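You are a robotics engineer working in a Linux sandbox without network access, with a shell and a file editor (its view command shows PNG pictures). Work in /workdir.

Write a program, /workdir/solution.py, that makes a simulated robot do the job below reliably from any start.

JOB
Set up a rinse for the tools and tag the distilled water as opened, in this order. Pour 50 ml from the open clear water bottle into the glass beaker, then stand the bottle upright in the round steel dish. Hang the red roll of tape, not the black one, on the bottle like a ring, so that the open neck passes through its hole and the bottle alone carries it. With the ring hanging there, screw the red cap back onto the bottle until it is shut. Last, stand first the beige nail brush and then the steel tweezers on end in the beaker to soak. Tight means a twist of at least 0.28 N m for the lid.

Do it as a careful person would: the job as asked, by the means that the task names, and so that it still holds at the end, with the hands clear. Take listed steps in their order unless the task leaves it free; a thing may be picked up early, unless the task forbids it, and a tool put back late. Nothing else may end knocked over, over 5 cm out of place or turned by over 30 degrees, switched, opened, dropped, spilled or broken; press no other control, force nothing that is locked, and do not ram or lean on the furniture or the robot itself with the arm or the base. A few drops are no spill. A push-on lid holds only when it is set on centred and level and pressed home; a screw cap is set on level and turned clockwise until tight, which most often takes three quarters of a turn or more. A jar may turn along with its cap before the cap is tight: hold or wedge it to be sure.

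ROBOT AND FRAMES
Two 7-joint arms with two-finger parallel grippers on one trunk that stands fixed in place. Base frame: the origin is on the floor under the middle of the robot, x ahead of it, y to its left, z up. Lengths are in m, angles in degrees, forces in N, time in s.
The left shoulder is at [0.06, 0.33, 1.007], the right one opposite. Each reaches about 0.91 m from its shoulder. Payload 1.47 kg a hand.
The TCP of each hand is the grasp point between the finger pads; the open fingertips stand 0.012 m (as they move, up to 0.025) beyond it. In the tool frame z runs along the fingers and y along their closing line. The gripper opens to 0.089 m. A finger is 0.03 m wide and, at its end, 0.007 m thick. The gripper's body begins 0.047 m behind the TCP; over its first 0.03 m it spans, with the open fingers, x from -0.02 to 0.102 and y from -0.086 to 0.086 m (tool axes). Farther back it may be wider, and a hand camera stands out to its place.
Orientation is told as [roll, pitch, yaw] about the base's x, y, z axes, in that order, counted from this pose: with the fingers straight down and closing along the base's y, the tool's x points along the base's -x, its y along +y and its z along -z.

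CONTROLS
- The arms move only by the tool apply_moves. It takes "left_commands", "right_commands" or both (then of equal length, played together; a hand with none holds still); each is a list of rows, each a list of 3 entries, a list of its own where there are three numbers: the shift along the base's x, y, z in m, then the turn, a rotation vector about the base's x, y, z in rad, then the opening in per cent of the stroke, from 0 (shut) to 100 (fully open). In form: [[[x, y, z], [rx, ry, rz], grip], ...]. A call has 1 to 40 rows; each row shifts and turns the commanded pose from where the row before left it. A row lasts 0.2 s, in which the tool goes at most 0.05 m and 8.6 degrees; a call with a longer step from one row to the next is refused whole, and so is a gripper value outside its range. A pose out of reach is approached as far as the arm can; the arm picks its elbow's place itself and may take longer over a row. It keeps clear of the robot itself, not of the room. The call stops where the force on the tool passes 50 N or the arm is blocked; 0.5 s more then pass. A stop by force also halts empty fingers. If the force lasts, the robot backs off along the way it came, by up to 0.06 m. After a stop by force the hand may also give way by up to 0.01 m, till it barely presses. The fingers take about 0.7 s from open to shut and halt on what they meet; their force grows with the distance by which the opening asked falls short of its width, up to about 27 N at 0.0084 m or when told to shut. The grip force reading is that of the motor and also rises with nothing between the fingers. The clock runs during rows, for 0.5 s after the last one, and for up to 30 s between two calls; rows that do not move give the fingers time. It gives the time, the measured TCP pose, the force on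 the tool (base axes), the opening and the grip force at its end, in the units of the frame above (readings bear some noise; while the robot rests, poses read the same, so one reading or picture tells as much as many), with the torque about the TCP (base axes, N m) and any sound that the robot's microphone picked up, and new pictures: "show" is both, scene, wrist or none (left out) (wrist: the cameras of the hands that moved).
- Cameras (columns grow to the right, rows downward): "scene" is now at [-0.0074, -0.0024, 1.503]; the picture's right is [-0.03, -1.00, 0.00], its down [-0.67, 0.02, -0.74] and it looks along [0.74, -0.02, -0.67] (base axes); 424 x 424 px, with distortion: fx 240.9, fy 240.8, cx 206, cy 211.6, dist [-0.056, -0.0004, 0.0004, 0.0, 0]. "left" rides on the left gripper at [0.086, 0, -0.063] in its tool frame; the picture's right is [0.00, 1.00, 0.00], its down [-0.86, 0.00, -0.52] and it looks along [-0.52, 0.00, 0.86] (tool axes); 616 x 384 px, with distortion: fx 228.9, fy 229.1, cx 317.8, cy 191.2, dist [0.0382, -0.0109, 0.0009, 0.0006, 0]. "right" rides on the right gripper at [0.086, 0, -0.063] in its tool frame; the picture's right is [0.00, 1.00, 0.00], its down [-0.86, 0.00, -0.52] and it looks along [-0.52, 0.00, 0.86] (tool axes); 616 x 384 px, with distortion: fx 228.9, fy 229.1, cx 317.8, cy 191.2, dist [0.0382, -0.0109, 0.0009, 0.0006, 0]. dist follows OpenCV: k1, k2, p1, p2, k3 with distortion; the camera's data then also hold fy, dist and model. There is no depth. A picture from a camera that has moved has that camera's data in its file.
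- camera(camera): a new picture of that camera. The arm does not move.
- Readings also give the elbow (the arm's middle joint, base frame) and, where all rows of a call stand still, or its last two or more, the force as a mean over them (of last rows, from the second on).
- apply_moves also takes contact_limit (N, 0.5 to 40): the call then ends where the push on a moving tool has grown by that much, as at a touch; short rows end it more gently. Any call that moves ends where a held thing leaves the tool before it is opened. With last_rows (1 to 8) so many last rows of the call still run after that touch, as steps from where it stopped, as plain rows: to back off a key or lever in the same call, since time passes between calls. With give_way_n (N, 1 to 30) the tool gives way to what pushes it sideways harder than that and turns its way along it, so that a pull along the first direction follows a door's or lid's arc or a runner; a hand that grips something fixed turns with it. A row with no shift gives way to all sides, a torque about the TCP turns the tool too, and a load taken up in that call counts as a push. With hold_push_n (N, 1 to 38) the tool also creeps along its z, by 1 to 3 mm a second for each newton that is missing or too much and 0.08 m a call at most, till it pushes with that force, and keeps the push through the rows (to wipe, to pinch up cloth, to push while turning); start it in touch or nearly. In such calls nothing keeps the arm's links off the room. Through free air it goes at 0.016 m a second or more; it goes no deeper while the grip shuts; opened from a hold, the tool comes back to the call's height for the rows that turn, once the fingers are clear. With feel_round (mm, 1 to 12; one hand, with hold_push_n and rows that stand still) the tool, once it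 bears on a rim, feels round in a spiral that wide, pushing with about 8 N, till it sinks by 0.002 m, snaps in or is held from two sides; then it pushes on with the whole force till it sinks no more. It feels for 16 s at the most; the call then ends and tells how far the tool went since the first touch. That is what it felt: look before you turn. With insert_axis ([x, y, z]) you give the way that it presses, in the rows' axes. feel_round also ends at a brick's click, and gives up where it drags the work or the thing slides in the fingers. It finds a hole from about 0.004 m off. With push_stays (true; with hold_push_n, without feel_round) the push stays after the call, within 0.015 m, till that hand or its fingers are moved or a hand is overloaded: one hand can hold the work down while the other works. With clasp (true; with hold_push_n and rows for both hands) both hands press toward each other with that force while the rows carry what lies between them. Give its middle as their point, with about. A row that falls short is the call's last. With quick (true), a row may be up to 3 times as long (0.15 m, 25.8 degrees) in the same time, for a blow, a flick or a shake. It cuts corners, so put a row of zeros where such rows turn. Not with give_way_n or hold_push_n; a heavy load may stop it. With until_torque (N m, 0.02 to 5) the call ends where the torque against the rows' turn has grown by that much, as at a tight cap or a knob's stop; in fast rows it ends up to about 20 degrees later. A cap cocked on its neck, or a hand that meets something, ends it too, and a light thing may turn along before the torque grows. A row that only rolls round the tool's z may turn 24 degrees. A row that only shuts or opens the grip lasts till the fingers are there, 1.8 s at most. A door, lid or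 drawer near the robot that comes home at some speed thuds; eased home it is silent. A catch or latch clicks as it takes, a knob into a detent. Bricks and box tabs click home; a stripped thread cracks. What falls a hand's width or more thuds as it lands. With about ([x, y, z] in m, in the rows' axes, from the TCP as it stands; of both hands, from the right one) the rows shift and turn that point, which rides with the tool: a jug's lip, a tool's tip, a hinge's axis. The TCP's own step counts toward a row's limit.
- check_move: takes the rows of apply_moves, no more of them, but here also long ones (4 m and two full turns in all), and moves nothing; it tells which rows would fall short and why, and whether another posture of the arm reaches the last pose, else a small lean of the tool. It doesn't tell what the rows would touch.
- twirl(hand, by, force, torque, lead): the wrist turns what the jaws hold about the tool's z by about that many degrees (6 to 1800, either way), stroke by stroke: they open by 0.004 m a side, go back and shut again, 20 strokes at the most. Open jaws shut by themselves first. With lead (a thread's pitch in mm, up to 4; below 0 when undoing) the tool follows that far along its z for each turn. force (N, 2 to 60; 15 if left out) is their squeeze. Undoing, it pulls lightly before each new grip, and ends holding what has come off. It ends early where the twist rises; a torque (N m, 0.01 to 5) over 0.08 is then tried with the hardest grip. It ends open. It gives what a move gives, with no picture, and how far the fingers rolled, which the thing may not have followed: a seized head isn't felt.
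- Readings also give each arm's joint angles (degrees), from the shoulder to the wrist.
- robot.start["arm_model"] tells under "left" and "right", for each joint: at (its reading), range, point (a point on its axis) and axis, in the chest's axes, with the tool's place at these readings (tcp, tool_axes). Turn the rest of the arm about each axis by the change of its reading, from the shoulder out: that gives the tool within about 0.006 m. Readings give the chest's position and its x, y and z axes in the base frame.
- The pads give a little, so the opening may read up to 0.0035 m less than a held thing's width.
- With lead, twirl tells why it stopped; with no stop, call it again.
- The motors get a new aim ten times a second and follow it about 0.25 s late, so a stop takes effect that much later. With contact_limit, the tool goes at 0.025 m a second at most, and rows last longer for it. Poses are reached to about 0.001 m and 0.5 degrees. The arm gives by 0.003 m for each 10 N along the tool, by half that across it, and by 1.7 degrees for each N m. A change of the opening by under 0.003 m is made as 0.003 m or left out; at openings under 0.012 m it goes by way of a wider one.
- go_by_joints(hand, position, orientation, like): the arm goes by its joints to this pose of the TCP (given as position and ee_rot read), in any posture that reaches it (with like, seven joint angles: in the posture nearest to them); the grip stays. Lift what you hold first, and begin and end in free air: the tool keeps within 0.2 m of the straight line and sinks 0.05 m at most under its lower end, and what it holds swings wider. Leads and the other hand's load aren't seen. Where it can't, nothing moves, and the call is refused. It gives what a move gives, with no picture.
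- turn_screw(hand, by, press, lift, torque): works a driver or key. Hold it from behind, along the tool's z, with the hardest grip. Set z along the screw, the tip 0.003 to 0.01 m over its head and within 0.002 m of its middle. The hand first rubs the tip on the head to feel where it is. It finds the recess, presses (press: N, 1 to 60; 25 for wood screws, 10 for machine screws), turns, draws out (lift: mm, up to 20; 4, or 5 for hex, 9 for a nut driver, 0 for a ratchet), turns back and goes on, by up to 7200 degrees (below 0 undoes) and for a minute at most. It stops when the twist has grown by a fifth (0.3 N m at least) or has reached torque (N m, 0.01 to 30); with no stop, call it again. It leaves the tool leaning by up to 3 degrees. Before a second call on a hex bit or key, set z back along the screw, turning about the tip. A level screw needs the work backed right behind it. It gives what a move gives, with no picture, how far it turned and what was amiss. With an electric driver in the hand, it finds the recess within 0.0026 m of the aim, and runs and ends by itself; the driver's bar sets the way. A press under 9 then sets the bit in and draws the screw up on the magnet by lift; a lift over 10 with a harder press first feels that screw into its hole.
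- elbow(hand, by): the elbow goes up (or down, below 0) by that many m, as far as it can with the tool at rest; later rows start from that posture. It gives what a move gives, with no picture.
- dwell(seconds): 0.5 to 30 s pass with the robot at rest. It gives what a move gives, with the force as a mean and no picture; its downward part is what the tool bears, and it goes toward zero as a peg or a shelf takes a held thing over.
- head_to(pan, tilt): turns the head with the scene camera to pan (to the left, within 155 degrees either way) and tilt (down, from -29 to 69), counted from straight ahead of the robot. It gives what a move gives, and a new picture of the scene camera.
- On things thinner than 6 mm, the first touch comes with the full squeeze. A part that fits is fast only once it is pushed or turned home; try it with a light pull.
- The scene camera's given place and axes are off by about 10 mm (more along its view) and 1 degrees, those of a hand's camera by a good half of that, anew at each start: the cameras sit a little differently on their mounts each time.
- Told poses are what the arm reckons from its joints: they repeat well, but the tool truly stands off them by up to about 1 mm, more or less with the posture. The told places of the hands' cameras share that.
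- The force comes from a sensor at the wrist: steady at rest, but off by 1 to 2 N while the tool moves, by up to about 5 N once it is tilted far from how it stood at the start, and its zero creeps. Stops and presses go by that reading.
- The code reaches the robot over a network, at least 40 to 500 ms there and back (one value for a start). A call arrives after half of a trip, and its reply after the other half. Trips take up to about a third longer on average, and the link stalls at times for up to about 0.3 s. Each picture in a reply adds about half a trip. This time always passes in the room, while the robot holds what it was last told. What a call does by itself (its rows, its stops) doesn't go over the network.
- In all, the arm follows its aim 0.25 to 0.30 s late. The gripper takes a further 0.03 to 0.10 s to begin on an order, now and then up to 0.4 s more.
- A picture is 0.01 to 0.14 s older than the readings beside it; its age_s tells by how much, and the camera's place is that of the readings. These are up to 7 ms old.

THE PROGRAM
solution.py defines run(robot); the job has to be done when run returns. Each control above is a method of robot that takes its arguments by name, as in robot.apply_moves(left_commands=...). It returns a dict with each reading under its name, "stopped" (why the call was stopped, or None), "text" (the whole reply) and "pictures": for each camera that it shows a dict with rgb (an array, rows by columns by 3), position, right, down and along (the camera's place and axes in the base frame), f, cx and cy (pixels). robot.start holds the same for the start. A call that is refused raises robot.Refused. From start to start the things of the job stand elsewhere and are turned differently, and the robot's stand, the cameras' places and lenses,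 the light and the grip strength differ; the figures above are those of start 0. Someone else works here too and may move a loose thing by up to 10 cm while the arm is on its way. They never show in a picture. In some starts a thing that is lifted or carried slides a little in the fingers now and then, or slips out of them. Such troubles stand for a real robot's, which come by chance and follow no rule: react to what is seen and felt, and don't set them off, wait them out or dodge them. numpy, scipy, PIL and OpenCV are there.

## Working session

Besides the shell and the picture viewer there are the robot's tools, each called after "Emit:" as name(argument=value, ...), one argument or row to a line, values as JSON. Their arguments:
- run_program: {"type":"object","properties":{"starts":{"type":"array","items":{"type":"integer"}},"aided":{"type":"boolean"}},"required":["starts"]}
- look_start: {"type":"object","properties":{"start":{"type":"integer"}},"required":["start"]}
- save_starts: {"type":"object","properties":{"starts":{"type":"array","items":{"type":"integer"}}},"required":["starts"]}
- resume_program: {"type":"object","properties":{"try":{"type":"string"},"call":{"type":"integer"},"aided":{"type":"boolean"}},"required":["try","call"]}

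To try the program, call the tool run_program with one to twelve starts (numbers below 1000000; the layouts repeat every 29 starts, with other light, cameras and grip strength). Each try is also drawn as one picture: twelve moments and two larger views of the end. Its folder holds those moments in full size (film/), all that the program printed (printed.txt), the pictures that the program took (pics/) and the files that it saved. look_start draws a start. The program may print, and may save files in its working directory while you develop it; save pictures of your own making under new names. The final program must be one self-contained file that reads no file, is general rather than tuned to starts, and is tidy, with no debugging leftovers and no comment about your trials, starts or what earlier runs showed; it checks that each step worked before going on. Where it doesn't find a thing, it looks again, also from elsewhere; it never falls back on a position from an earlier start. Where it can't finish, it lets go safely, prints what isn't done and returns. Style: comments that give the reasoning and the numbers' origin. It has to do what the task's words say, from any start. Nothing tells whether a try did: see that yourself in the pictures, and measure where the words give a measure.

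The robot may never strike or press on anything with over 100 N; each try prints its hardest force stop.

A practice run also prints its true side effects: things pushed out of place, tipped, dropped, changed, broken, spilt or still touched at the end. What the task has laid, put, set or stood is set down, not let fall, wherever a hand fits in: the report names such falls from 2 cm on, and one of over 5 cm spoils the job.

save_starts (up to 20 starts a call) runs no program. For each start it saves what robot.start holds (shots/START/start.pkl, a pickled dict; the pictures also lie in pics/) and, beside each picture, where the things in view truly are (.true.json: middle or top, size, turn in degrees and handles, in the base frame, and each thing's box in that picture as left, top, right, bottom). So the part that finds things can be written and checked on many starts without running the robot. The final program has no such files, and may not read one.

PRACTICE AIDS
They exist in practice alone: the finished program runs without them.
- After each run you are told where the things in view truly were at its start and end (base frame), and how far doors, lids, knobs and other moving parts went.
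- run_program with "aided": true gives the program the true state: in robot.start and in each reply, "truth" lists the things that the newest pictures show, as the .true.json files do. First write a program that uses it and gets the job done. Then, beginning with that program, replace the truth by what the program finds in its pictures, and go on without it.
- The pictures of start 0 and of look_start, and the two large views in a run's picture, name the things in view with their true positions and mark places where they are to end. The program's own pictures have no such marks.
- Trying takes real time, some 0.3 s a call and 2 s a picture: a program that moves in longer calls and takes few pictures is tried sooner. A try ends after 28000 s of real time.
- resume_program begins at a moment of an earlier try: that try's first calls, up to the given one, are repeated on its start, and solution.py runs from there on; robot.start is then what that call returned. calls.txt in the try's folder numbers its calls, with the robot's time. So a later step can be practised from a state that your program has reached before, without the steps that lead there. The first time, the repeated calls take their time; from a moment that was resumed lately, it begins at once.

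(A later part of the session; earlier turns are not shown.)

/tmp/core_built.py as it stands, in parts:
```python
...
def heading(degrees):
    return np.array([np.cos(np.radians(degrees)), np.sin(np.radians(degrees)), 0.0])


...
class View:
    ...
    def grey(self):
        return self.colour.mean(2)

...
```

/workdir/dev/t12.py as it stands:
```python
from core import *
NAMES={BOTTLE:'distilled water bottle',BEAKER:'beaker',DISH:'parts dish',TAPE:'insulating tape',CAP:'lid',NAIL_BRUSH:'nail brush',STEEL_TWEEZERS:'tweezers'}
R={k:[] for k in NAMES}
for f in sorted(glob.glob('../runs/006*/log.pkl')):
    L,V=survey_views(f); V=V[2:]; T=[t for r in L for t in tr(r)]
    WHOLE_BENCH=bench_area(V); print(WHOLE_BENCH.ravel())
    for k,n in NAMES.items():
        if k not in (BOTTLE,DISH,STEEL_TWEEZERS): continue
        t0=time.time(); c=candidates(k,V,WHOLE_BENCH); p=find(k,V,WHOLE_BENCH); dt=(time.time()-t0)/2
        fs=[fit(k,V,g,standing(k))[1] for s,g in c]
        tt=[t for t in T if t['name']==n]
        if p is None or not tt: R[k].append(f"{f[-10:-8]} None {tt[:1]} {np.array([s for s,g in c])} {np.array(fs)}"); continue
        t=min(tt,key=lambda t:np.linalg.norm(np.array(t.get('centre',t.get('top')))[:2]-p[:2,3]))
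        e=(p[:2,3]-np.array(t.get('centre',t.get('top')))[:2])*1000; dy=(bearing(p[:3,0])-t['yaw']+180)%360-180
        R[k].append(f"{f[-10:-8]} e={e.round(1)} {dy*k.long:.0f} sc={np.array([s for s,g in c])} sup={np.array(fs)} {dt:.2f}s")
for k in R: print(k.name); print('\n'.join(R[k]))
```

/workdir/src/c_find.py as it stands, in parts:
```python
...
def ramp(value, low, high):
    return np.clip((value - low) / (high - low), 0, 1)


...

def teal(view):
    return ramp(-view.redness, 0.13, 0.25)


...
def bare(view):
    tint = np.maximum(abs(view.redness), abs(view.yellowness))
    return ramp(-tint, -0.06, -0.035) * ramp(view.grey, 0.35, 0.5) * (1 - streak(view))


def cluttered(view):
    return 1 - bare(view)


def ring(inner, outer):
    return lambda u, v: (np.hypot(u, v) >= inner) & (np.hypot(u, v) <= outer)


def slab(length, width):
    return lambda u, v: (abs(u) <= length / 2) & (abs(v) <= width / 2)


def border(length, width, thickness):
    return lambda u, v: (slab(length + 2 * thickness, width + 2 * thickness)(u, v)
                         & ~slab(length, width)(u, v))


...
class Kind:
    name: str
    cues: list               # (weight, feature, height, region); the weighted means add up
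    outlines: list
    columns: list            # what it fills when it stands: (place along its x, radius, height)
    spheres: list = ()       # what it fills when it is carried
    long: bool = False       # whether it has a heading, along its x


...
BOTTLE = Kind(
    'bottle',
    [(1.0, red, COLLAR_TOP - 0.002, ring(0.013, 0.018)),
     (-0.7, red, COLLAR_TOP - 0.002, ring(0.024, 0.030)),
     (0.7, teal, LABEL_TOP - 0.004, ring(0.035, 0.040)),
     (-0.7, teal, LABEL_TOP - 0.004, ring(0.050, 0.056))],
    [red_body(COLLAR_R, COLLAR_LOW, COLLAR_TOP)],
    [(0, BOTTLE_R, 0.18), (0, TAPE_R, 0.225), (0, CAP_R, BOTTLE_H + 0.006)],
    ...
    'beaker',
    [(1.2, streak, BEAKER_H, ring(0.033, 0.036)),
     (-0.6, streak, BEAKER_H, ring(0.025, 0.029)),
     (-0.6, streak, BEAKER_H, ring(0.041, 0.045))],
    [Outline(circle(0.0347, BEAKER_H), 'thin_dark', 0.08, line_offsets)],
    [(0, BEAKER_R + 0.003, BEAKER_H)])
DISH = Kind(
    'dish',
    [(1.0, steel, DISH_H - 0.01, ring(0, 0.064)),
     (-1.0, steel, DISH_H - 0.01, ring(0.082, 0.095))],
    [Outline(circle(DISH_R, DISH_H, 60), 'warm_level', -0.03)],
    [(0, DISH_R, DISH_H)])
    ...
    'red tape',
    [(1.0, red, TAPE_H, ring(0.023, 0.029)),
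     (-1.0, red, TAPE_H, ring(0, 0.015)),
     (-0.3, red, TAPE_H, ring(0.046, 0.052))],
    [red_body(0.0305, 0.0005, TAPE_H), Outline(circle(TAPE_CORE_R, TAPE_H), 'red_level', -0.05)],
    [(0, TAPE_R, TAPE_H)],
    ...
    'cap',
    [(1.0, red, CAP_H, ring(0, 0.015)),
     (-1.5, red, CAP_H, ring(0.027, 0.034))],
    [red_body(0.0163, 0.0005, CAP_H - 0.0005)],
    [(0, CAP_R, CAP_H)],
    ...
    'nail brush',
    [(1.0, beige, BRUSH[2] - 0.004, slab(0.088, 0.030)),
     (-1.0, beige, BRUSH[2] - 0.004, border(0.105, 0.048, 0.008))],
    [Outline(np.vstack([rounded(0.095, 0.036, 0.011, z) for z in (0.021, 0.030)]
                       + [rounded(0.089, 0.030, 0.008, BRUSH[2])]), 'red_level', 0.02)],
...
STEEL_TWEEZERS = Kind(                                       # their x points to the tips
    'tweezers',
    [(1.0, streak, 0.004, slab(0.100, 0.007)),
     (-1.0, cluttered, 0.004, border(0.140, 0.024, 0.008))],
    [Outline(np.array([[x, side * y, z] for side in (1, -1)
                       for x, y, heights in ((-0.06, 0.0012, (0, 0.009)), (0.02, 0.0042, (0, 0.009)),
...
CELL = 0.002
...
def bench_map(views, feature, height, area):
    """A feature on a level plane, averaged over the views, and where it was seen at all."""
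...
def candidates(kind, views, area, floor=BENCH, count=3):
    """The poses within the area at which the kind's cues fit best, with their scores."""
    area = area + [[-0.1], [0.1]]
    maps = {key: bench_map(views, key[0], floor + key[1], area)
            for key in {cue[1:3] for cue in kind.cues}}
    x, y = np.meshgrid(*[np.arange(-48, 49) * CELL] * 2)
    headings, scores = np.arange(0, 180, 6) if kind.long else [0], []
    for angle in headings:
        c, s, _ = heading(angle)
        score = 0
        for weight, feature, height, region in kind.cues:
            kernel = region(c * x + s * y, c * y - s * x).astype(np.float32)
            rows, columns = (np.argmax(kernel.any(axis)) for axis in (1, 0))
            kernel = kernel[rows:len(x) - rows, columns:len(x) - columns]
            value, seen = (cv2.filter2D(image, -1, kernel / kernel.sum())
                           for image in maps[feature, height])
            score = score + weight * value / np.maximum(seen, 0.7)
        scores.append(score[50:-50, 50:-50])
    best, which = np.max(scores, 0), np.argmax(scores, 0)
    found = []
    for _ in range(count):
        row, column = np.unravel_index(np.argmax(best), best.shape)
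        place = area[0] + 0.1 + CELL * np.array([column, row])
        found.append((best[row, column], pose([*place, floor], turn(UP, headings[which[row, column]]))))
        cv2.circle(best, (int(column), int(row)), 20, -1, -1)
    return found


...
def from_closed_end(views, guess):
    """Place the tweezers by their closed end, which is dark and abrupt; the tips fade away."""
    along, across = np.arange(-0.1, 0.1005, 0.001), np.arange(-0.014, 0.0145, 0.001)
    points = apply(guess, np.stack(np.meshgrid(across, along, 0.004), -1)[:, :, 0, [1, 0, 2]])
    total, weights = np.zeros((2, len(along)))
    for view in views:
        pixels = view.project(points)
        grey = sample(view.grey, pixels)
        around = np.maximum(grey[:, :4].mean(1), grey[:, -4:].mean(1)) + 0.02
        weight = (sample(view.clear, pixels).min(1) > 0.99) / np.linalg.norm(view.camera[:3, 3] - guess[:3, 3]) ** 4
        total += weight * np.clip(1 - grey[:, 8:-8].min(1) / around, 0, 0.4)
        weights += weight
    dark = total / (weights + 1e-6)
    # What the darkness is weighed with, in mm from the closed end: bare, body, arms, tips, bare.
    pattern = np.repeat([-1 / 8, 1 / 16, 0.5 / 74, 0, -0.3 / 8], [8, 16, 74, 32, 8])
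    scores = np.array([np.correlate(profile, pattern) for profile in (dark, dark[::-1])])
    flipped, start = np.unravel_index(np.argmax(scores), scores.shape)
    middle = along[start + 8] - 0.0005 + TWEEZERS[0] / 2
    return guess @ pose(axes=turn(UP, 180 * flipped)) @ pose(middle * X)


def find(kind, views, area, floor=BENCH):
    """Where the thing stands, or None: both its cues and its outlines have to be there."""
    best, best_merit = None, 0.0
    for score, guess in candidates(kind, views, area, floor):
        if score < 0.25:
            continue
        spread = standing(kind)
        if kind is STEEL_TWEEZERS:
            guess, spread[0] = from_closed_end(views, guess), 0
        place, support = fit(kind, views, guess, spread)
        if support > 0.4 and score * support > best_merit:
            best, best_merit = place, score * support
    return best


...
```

View /workdir/v/a.png

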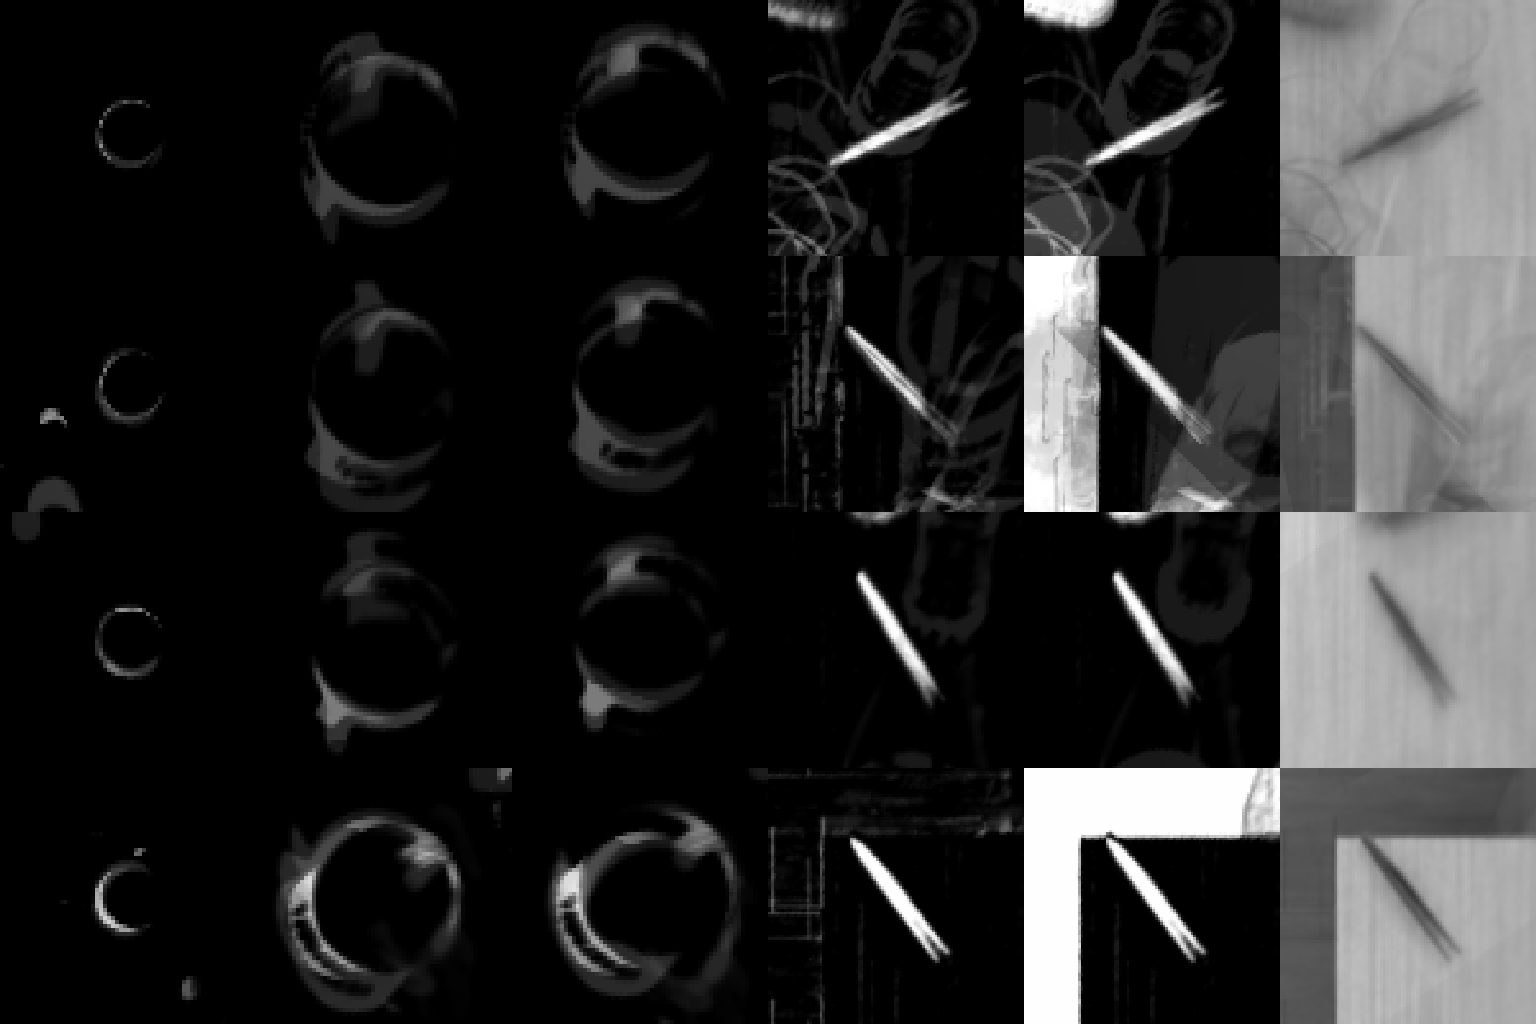

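```bash
cd /workdir && python - <<'E'
s=open('src/c_find.py').read()
def rep(a,b):
    global s
    assert s.count(a)==1,(s.count(a),a); s=s.replace(a,b)
rep('''def teal(view):
    return ramp(-view.redness, 0.13, 0.25)
''','''def thin_red(view):
    return cv2.dilate(ramp(view.redness, 0.1, 0.22), np.ones((3, 3)))


def thin_teal(view):
    return cv2.dilate(ramp(-view.redness, 0.11, 0.2), np.ones((3, 3)))
''')
rep('''def cluttered(view):
    return 1 - bare(view)


''','')
rep('''def slab(length, width):
    return lambda u, v: (abs(u) <= length / 2) & (abs(v) <= width / 2)
''','''def slab(length, width, aside=0.0):
    return lambda u, v: (abs(u) <= length / 2) & (abs(v - aside) <= width / 2)
''')
rep("    cues: list               # (weight, feature, height, region); the weighted means add up\n",
    "    cues: list               # (feature, height, region that has it, regions that do not)\n")
rep('''    [(1.0, red, COLLAR_TOP - 0.002, ring(0.013, 0.018)),
     (-0.7, red, COLLAR_TOP - 0.002, ring(0.024, 0.030)),
     (0.7, teal, LABEL_TOP - 0.004, ring(0.035, 0.040)),
     (-0.7, teal, LABEL_TOP - 0.004, ring(0.050, 0.056))],
''','''    [(thin_red, COLLAR_TOP - 0.002, ring(0.014, 0.018), ring(0.026, 0.032)),
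     (thin_teal, LABEL_TOP - 0.004, ring(0.035, 0.040), ring(0.054, 0.060))],
''')
rep('''    [(1.2, streak, BEAKER_H, ring(0.033, 0.036)),
     (-0.6, streak, BEAKER_H, ring(0.025, 0.029)),
     (-0.6, streak, BEAKER_H, ring(0.041, 0.045))],
''','''    [(streak, BEAKER_H, ring(0.033, 0.036), ring(0.026, 0.030)),
     (streak, BEAKER_H, ring(0.033, 0.036), ring(0.040, 0.044))],
''')
rep('''    [(1.0, steel, DISH_H - 0.01, ring(0, 0.064)),
     (-1.0, steel, DISH_H - 0.01, ring(0.082, 0.095))],
''','''    [(steel, DISH_H - 0.01, ring(0, 0.064), ring(0.082, 0.095))],
''')
rep('''    [(1.0, red, TAPE_H, ring(0.023, 0.029)),
     (-1.0, red, TAPE_H, ring(0, 0.015)),
     (-0.3, red, TAPE_H, ring(0.046, 0.052))],
''','''    [(red, TAPE_H, ring(0.023, 0.029), ring(0, 0.015)),
     (red, TAPE_H, ring(0.023, 0.029), ring(0.046, 0.052))],
''')
rep('''    [(1.0, red, CAP_H, ring(0, 0.015)),
     (-1.5, red, CAP_H, ring(0.027, 0.034))],
''','''    [(red, CAP_H, ring(0, 0.015), ring(0.023, 0.029))],
''')
rep('''    [(1.0, beige, BRUSH[2] - 0.004, slab(0.088, 0.030)),
     (-1.0, beige, BRUSH[2] - 0.004, border(0.105, 0.048, 0.008))],
''','''    [(beige, BRUSH[2] - 0.004, slab(0.088, 0.030), border(0.105, 0.048, 0.008))],
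''')
rep('''    [(1.0, streak, 0.004, slab(0.100, 0.007)),
     (-1.0, cluttered, 0.004, border(0.140, 0.024, 0.008))],
''','''    [(streak, 0.004, slab(0.1, 0.007), border(0.14, 0.02, 0.006)),
     (bare, 0.004, slab(0.1, 0.008, 0.015), slab(0.1, 0.005)),
     (bare, 0.004, slab(0.1, 0.008, -0.015), slab(0.1, 0.005))],
''')
rep("(feature, height, region that has it, regions that do not)","(feature, height, a region that has it, a region that has not)")
a=s.index("    maps = {key: bench_map"); b=s.index("    best, which = np.max(scores")
s=s[:a]+'''    maps = {cue[:2]: None for cue in kind.cues}
    for feature, height in maps:
        value, seen = bench_map(views, feature, floor + height, area)
        maps[feature, height] = value / np.maximum(cv2.blur(seen, (15, 15)), 0.6)
    x, y = np.meshgrid(*[np.arange(-48, 49) * CELL] * 2)
    headings, scores = np.arange(0, 180, 6) if kind.long else [0], []
    for angle in headings:
        c, s, _ = heading(angle)
        score = 1.0
        for feature, height, *regions in kind.cues:
            has, lacks = (region(c * x + s * y, c * y - s * x) for region in regions)
            kernel = (has / has.sum() - lacks / lacks.sum()).astype(np.float32)
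            rim = min(np.argmax(kernel.any(0)), np.argmax(kernel.any(1)),
                      np.argmax(kernel.any(0)[::-1]), np.argmax(kernel.any(1)[::-1]))
            contrast = cv2.filter2D(maps[feature, height], -1, kernel[rim:97 - rim, rim:97 - rim])
            score = score * np.maximum(contrast[50:-50, 50:-50], 0)
        scores.append(score)
'''+s[b:]
rep("best, which = np.max(scores, 0), np.argmax(scores, 0)","best, which = np.max(scores, 0) ** (1 / len(kind.cues)), np.argmax(scores, 0)")
rep('''        around = np.maximum(grey[:, :4].mean(1), grey[:, -4:].mean(1)) + 0.02
''','''        around = cv2.morphologyEx(grey, cv2.MORPH_CLOSE, np.ones((1, 15)))
''')
rep("np.clip(1 - grey[:, 8:-8].min(1) / around, 0, 0.4)","np.clip(((around - grey) / (around + 0.05))[:, 8:-8].max(1), 0, 0.4)")
rep("        if score < 0.25:\n","        if score < 0.15:\n")
open('src/c_find.py','w').write(s)
s=open('dev/t12.py').read()
s=s.replace("; print(WHOLE_BENCH.ravel())","").replace("        if k not in (BOTTLE,DISH,STEEL_TWEEZERS): continue\n","")
s=s.replace("""f"{f[-10:-8]} e={e.round(1)} {dy*k.long:.0f} sc={np.array([s for s,g in c])} sup={np.array(fs)} {dt:.2f}s\"""","""f"{f[-10:-8]} {e[0]:.1f},{e[1]:.1f},{dy*k.long:.0f} "+' '.join(f'{s*100:.0f}/{u*100:.0f}' for (s,g),u in zip(c,fs))+f' {dt:.1f}s'""").replace("'\\n'.join(R[k])","' | '.join(R[k])")
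open('dev/t12.py','w').write(s)
E
cd dev; python t12.py
```

```text
bottle
29 0.9,-0.5,-0 51/78 15/18 10/16 0.1s | 30 1.2,1.9,0 32/65 17/20 12/4 0.1s | 31 0.8,-0.7,-0 42/63 17/18 11/10 0.1s | 32 2.0,-0.4,-0 26/73 12/16 8/18 0.1s | 33 1.0,-0.2,-0 32/76 16/19 11/11 0.1s | 34 1.0,-1.4,0 40/75 11/11 11/21 0.1s | 35 1.2,-0.4,-0 40/71 14/10 9/13 0.1s | 36 0.9,-0.6,0 49/67 17/21 10/13 0.2s | 37 2.3,-0.7,-0 53/74 14/23 10/8 0.1s | 38 1.0,-1.6,0 44/77 8/4 7/3 0.1s | 39 1.6,-1.2,0 44/74 14/15 12/15 0.1s | 40 2.6,1.1,-0 49/60 16/21 10/13 0.1s
beaker
29 -0.6,-0.1,-0 55/91 18/46 16/38 0.1s | 30 0.9,1.7,0 61/90 19/51 17/33 0.1s | 31 0.7,-0.7,0 53/85 20/27 18/30 0.1s | 32 0.2,-1.8,-0 48/87 22/43 15/37 0.1s | 33 None [] [0.56 0.21 0.18] [0.88 0.24 0.22] | 34 0.4,-2.1,-0 69/91 18/47 15/36 0.1s | 35 1.6,-1.3,-0 51/87 19/41 16/33 0.1s | 36 0.4,1.0,0 72/92 18/48 16/29 0.1s | 37 1.4,-1.1,-0 70/97 22/35 17/43 0.1s | 38 0.9,-1.7,0 60/89 18/41 14/27 0.1s | 39 1.2,-2.4,-0 58/90 16/25 14/30 0.1s | 40 1.5,-1.5,-0 57/89 20/58 19/44 0.1s
dish
29 0.8,0.5,0 86/83 60/23 49/12 0.1s | 30 0.8,1.9,0 87/90 60/23 49/14 0.1s | 31 0.5,0.5,-0 92/91 53/21 48/11 0.1s | 32 1.5,0.9,0 87/86 59/21 49/10 0.1s | 33 1.1,1.5,-0 95/94 58/20 49/7 0.1s | 34 0.4,-0.2,0 85/89 61/22 49/8 0.1s | 35 2.3,0.6,0 93/92 60/24 50/11 0.1s | 36 0.6,1.4,0 88/84 62/22 46/13 0.1s | 37 1.4,1.3,-0 91/92 56/22 49/12 0.1s | 38 0.7,-0.4,-0 96/96 51/10 46/12 0.1s | 39 0.4,-0.1,0 90/87 54/18 48/10 0.1s | 40 1.2,0.2,0 83/83 57/26 48/14 0.1s
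red tape
29 0.7,0.1,0 68/98 20/12 16/5 0.2s | 30 1.0,1.3,-0 50/95 20/13 15/17 0.1s | 31 2.0,0.4,-0 31/99 20/14 16/4 0.2s | 32 1.9,0.7,0 67/98 20/15 14/4 0.1s | 33 1.7,2.8,0 50/99 19/14 17/13 0.2s | 34 1.2,-0.7,0 58/97 18/4 18/16 0.2s | 35 2.7,0.7,-0 60/90 16/15 14/18 0.1s | 36 1.6,2.2,0 55/100 19/12 16/13 0.2s | 37 1.7,1.2,0 82/100 17/14 17/14 0.2s | 38 2.0,-0.8,-0 49/97 14/5 14/7 0.1s | 39 0.8,0.3,0 87/98 19/12 17/1 0.2s | 40 1.4,0.3,-0 72/100 19/14 16/3 0.1s
cap
29 0.7,-0.5,0 77/89 29/28 26/17 0.1s | 30 1.0,0.9,0 65/86 36/21 31/26 0.1s | 31 0.8,-0.7,0 75/100 34/21 26/22 0.1s | 32 1.7,-0.0,0 65/86 28/28 25/20 0.1s | 33 1.0,0.1,0 78/99 46/23 24/23 0.1s | 34 0.6,-1.3,0 73/92 33/20 32/24 0.1s | 35 2.1,-0.2,0 69/84 32/18 24/32 0.1s | 36 0.5,0.1,0 79/93 53/26 27/26 0.1s | 37 1.5,-0.4,0 77/97 45/21 25/33 0.1s | 38 1.1,-1.3,0 62/90 38/25 10/16 0.1s | 39 1.0,-1.4,0 81/95 43/20 28/21 0.1s | 40 1.4,-0.8,0 79/95 39/17 27/24 0.1s
nail brush
29 -0.4,0.8,180 68/95 28/47 28/49 0.3s | 30 0.8,2.0,-180 66/93 28/43 26/38 0.3s | 31 1.3,-0.4,-180 35/98 18/25 16/50 0.3s | 32 0.6,-0.5,1 66/93 38/45 35/54 0.4s | 33 0.8,-0.5,-1 67/95 31/33 27/26 0.3s | 34 0.4,-2.2,-180 73/97 35/50 35/56 0.4s | 35 1.0,0.1,1 74/95 34/52 29/45 0.3s | 36 0.5,0.4,-0 68/97 33/44 27/46 0.4s | 37 1.3,-1.4,-180 63/93 27/47 24/46 0.3s | 38 -0.0,-0.9,179 62/90 25/26 22/26 0.3s | 39 0.8,-1.9,-0 67/91 30/39 28/41 0.4s | 40 1.1,-1.2,-180 75/99 40/47 37/52 0.3s
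tweezers
29 0.5,0.0,0 93/83 66/54 62/73 1.1s | 30 0.2,1.5,0 77/68 65/47 60/47 1.1s | 31 1.6,-2.5,-0 76/74 61/47 59/41 1.1s | 32 2.2,-0.3,-0 70/70 67/52 60/48 1.1s | 33 0.4,-1.6,-0 90/90 65/46 60/43 1.1s | 34 1.9,-2.0,-1 66/47 63/51 61/56 1.1s | 35 1.4,-1.6,-0 85/90 66/51 59/51 1.1s | 36 1.1,2.3,-0 92/94 66/50 61/75 1.0s | 37 1.5,-1.6,-0 91/75 58/40 56/67 1.1s | 38 1.9,-4.0,0 85/80 69/50 62/47 1.3s | 39 0.8,-0.2,-1 70/62 65/55 60/50 1.2s | 40 0.8,0.5,0 85/76 63/54 58/48 1.0s
```

```bash
cd /workdir; ls -la . src dev; wc -l src/*.py
```

```text
.:
total 52
drwxr-xr-x  9 agent agent 4096 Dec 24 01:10 .
drwxr-xr-x 22 root  root  4096 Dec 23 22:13 ..
drwxr-xr-x  2 agent agent 4096 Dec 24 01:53 dev
drwxr-xr-x  2 agent agent 4096 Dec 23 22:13 pics
drwxr-xr-x 28 agent agent 4096 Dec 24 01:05 runs
drwxr-xr-x 31 agent agent 4096 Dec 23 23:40 shots
-rw-r--r--  1 agent agent 6898 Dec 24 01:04 solution.py
drwxr-xr-x  2 agent agent 4096 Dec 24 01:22 src
drwxr-xr-x  3 agent agent 4096 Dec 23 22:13 start0
-rw-r--r--  1 agent agent  884 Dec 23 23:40 tab.py
drwxr-xr-x  2 agent agent 4096 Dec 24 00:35 v

dev:
total 156
drwxr-xr-x 2 agent agent  4096 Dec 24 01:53 .
drwxr-xr-x 9 agent agent  4096 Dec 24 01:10 ..
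-rw-r--r-- 1 agent agent  4622 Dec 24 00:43 cal.py
-rw-r--r-- 1 agent agent  5519 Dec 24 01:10 cal2.pkl
-rw-r--r-- 1 agent agent 17384 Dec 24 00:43 calout.pkl
-rw-r--r-- 1 agent agent  2111 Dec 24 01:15 core.py
-rw-r--r-- 1 agent agent  1755 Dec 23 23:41 e1.py
-rw-r--r-- 1 agent agent  2673 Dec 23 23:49 e2.py
-rw-r--r-- 1 agent agent  3074 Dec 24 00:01 e3.py
-rw-r--r-- 1 agent agent   927 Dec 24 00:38 e4.py
-rw-r--r-- 1 agent agent  9233 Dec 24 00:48 e5.py
-rw-r--r-- 1 agent agent  2379 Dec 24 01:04 e6.py
-rw-r--r-- 1 agent agent   697 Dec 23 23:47 mont.py
-rw-r--r-- 1 agent agent  1047 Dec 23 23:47 rect.py
-rw-r--r-- 1 agent agent   725 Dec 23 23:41 t1.py
-rw-r--r-- 1 agent agent   677 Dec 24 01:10 t10.py
-rw-r--r-- 1 agent agent  1024 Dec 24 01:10 t11.py
-rw-r--r-- 1 agent agent  1114 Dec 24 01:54 t12.py
-rw-r--r-- 1 agent agent   443 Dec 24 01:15 t13.py
-rw-r--r-- 1 agent agent  2504 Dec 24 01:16 t14.py
-rw-r--r-- 1 agent agent   643 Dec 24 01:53 t15.py
-rw-r--r-- 1 agent agent   655 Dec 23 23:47 t2.py
-rw-r--r-- 1 agent agent  1614 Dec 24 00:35 t3.py
-rw-r--r-- 1 agent agent   592 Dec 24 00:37 t4.py
-rw-r--r-- 1 agent agent   951 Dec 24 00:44 t5.py
-rw-r--r-- 1 agent agent  2790 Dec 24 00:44 t6.py
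-rw-r--r-- 1 agent agent  1071 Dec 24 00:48 t7.py
-rw-r--r-- 1 agent agent   818 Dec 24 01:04 t8.py
-rw-r--r-- 1 agent agent   535 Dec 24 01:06 t9.py
-rw-r--r-- 1 agent agent  4519 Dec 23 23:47 xlib.py

src:
total 64
drwxr-xr-x 2 agent agent  4096 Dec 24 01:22 .
drwxr-xr-x 9 agent agent  4096 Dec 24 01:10 ..
-rw-r--r-- 1 agent agent  4126 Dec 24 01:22 a_base.py
-rw-r--r-- 1 agent agent 13237 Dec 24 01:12 b_camera.py
-rw-r--r-- 1 agent agent 13878 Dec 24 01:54 c_find.py
-rw-r--r-- 1 agent agent 14659 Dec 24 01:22 d_arm.py
  130 src/a_base.py
  261 src/b_camera.py
  298 src/c_find.py
  283 src/d_arm.py
  972 total
```

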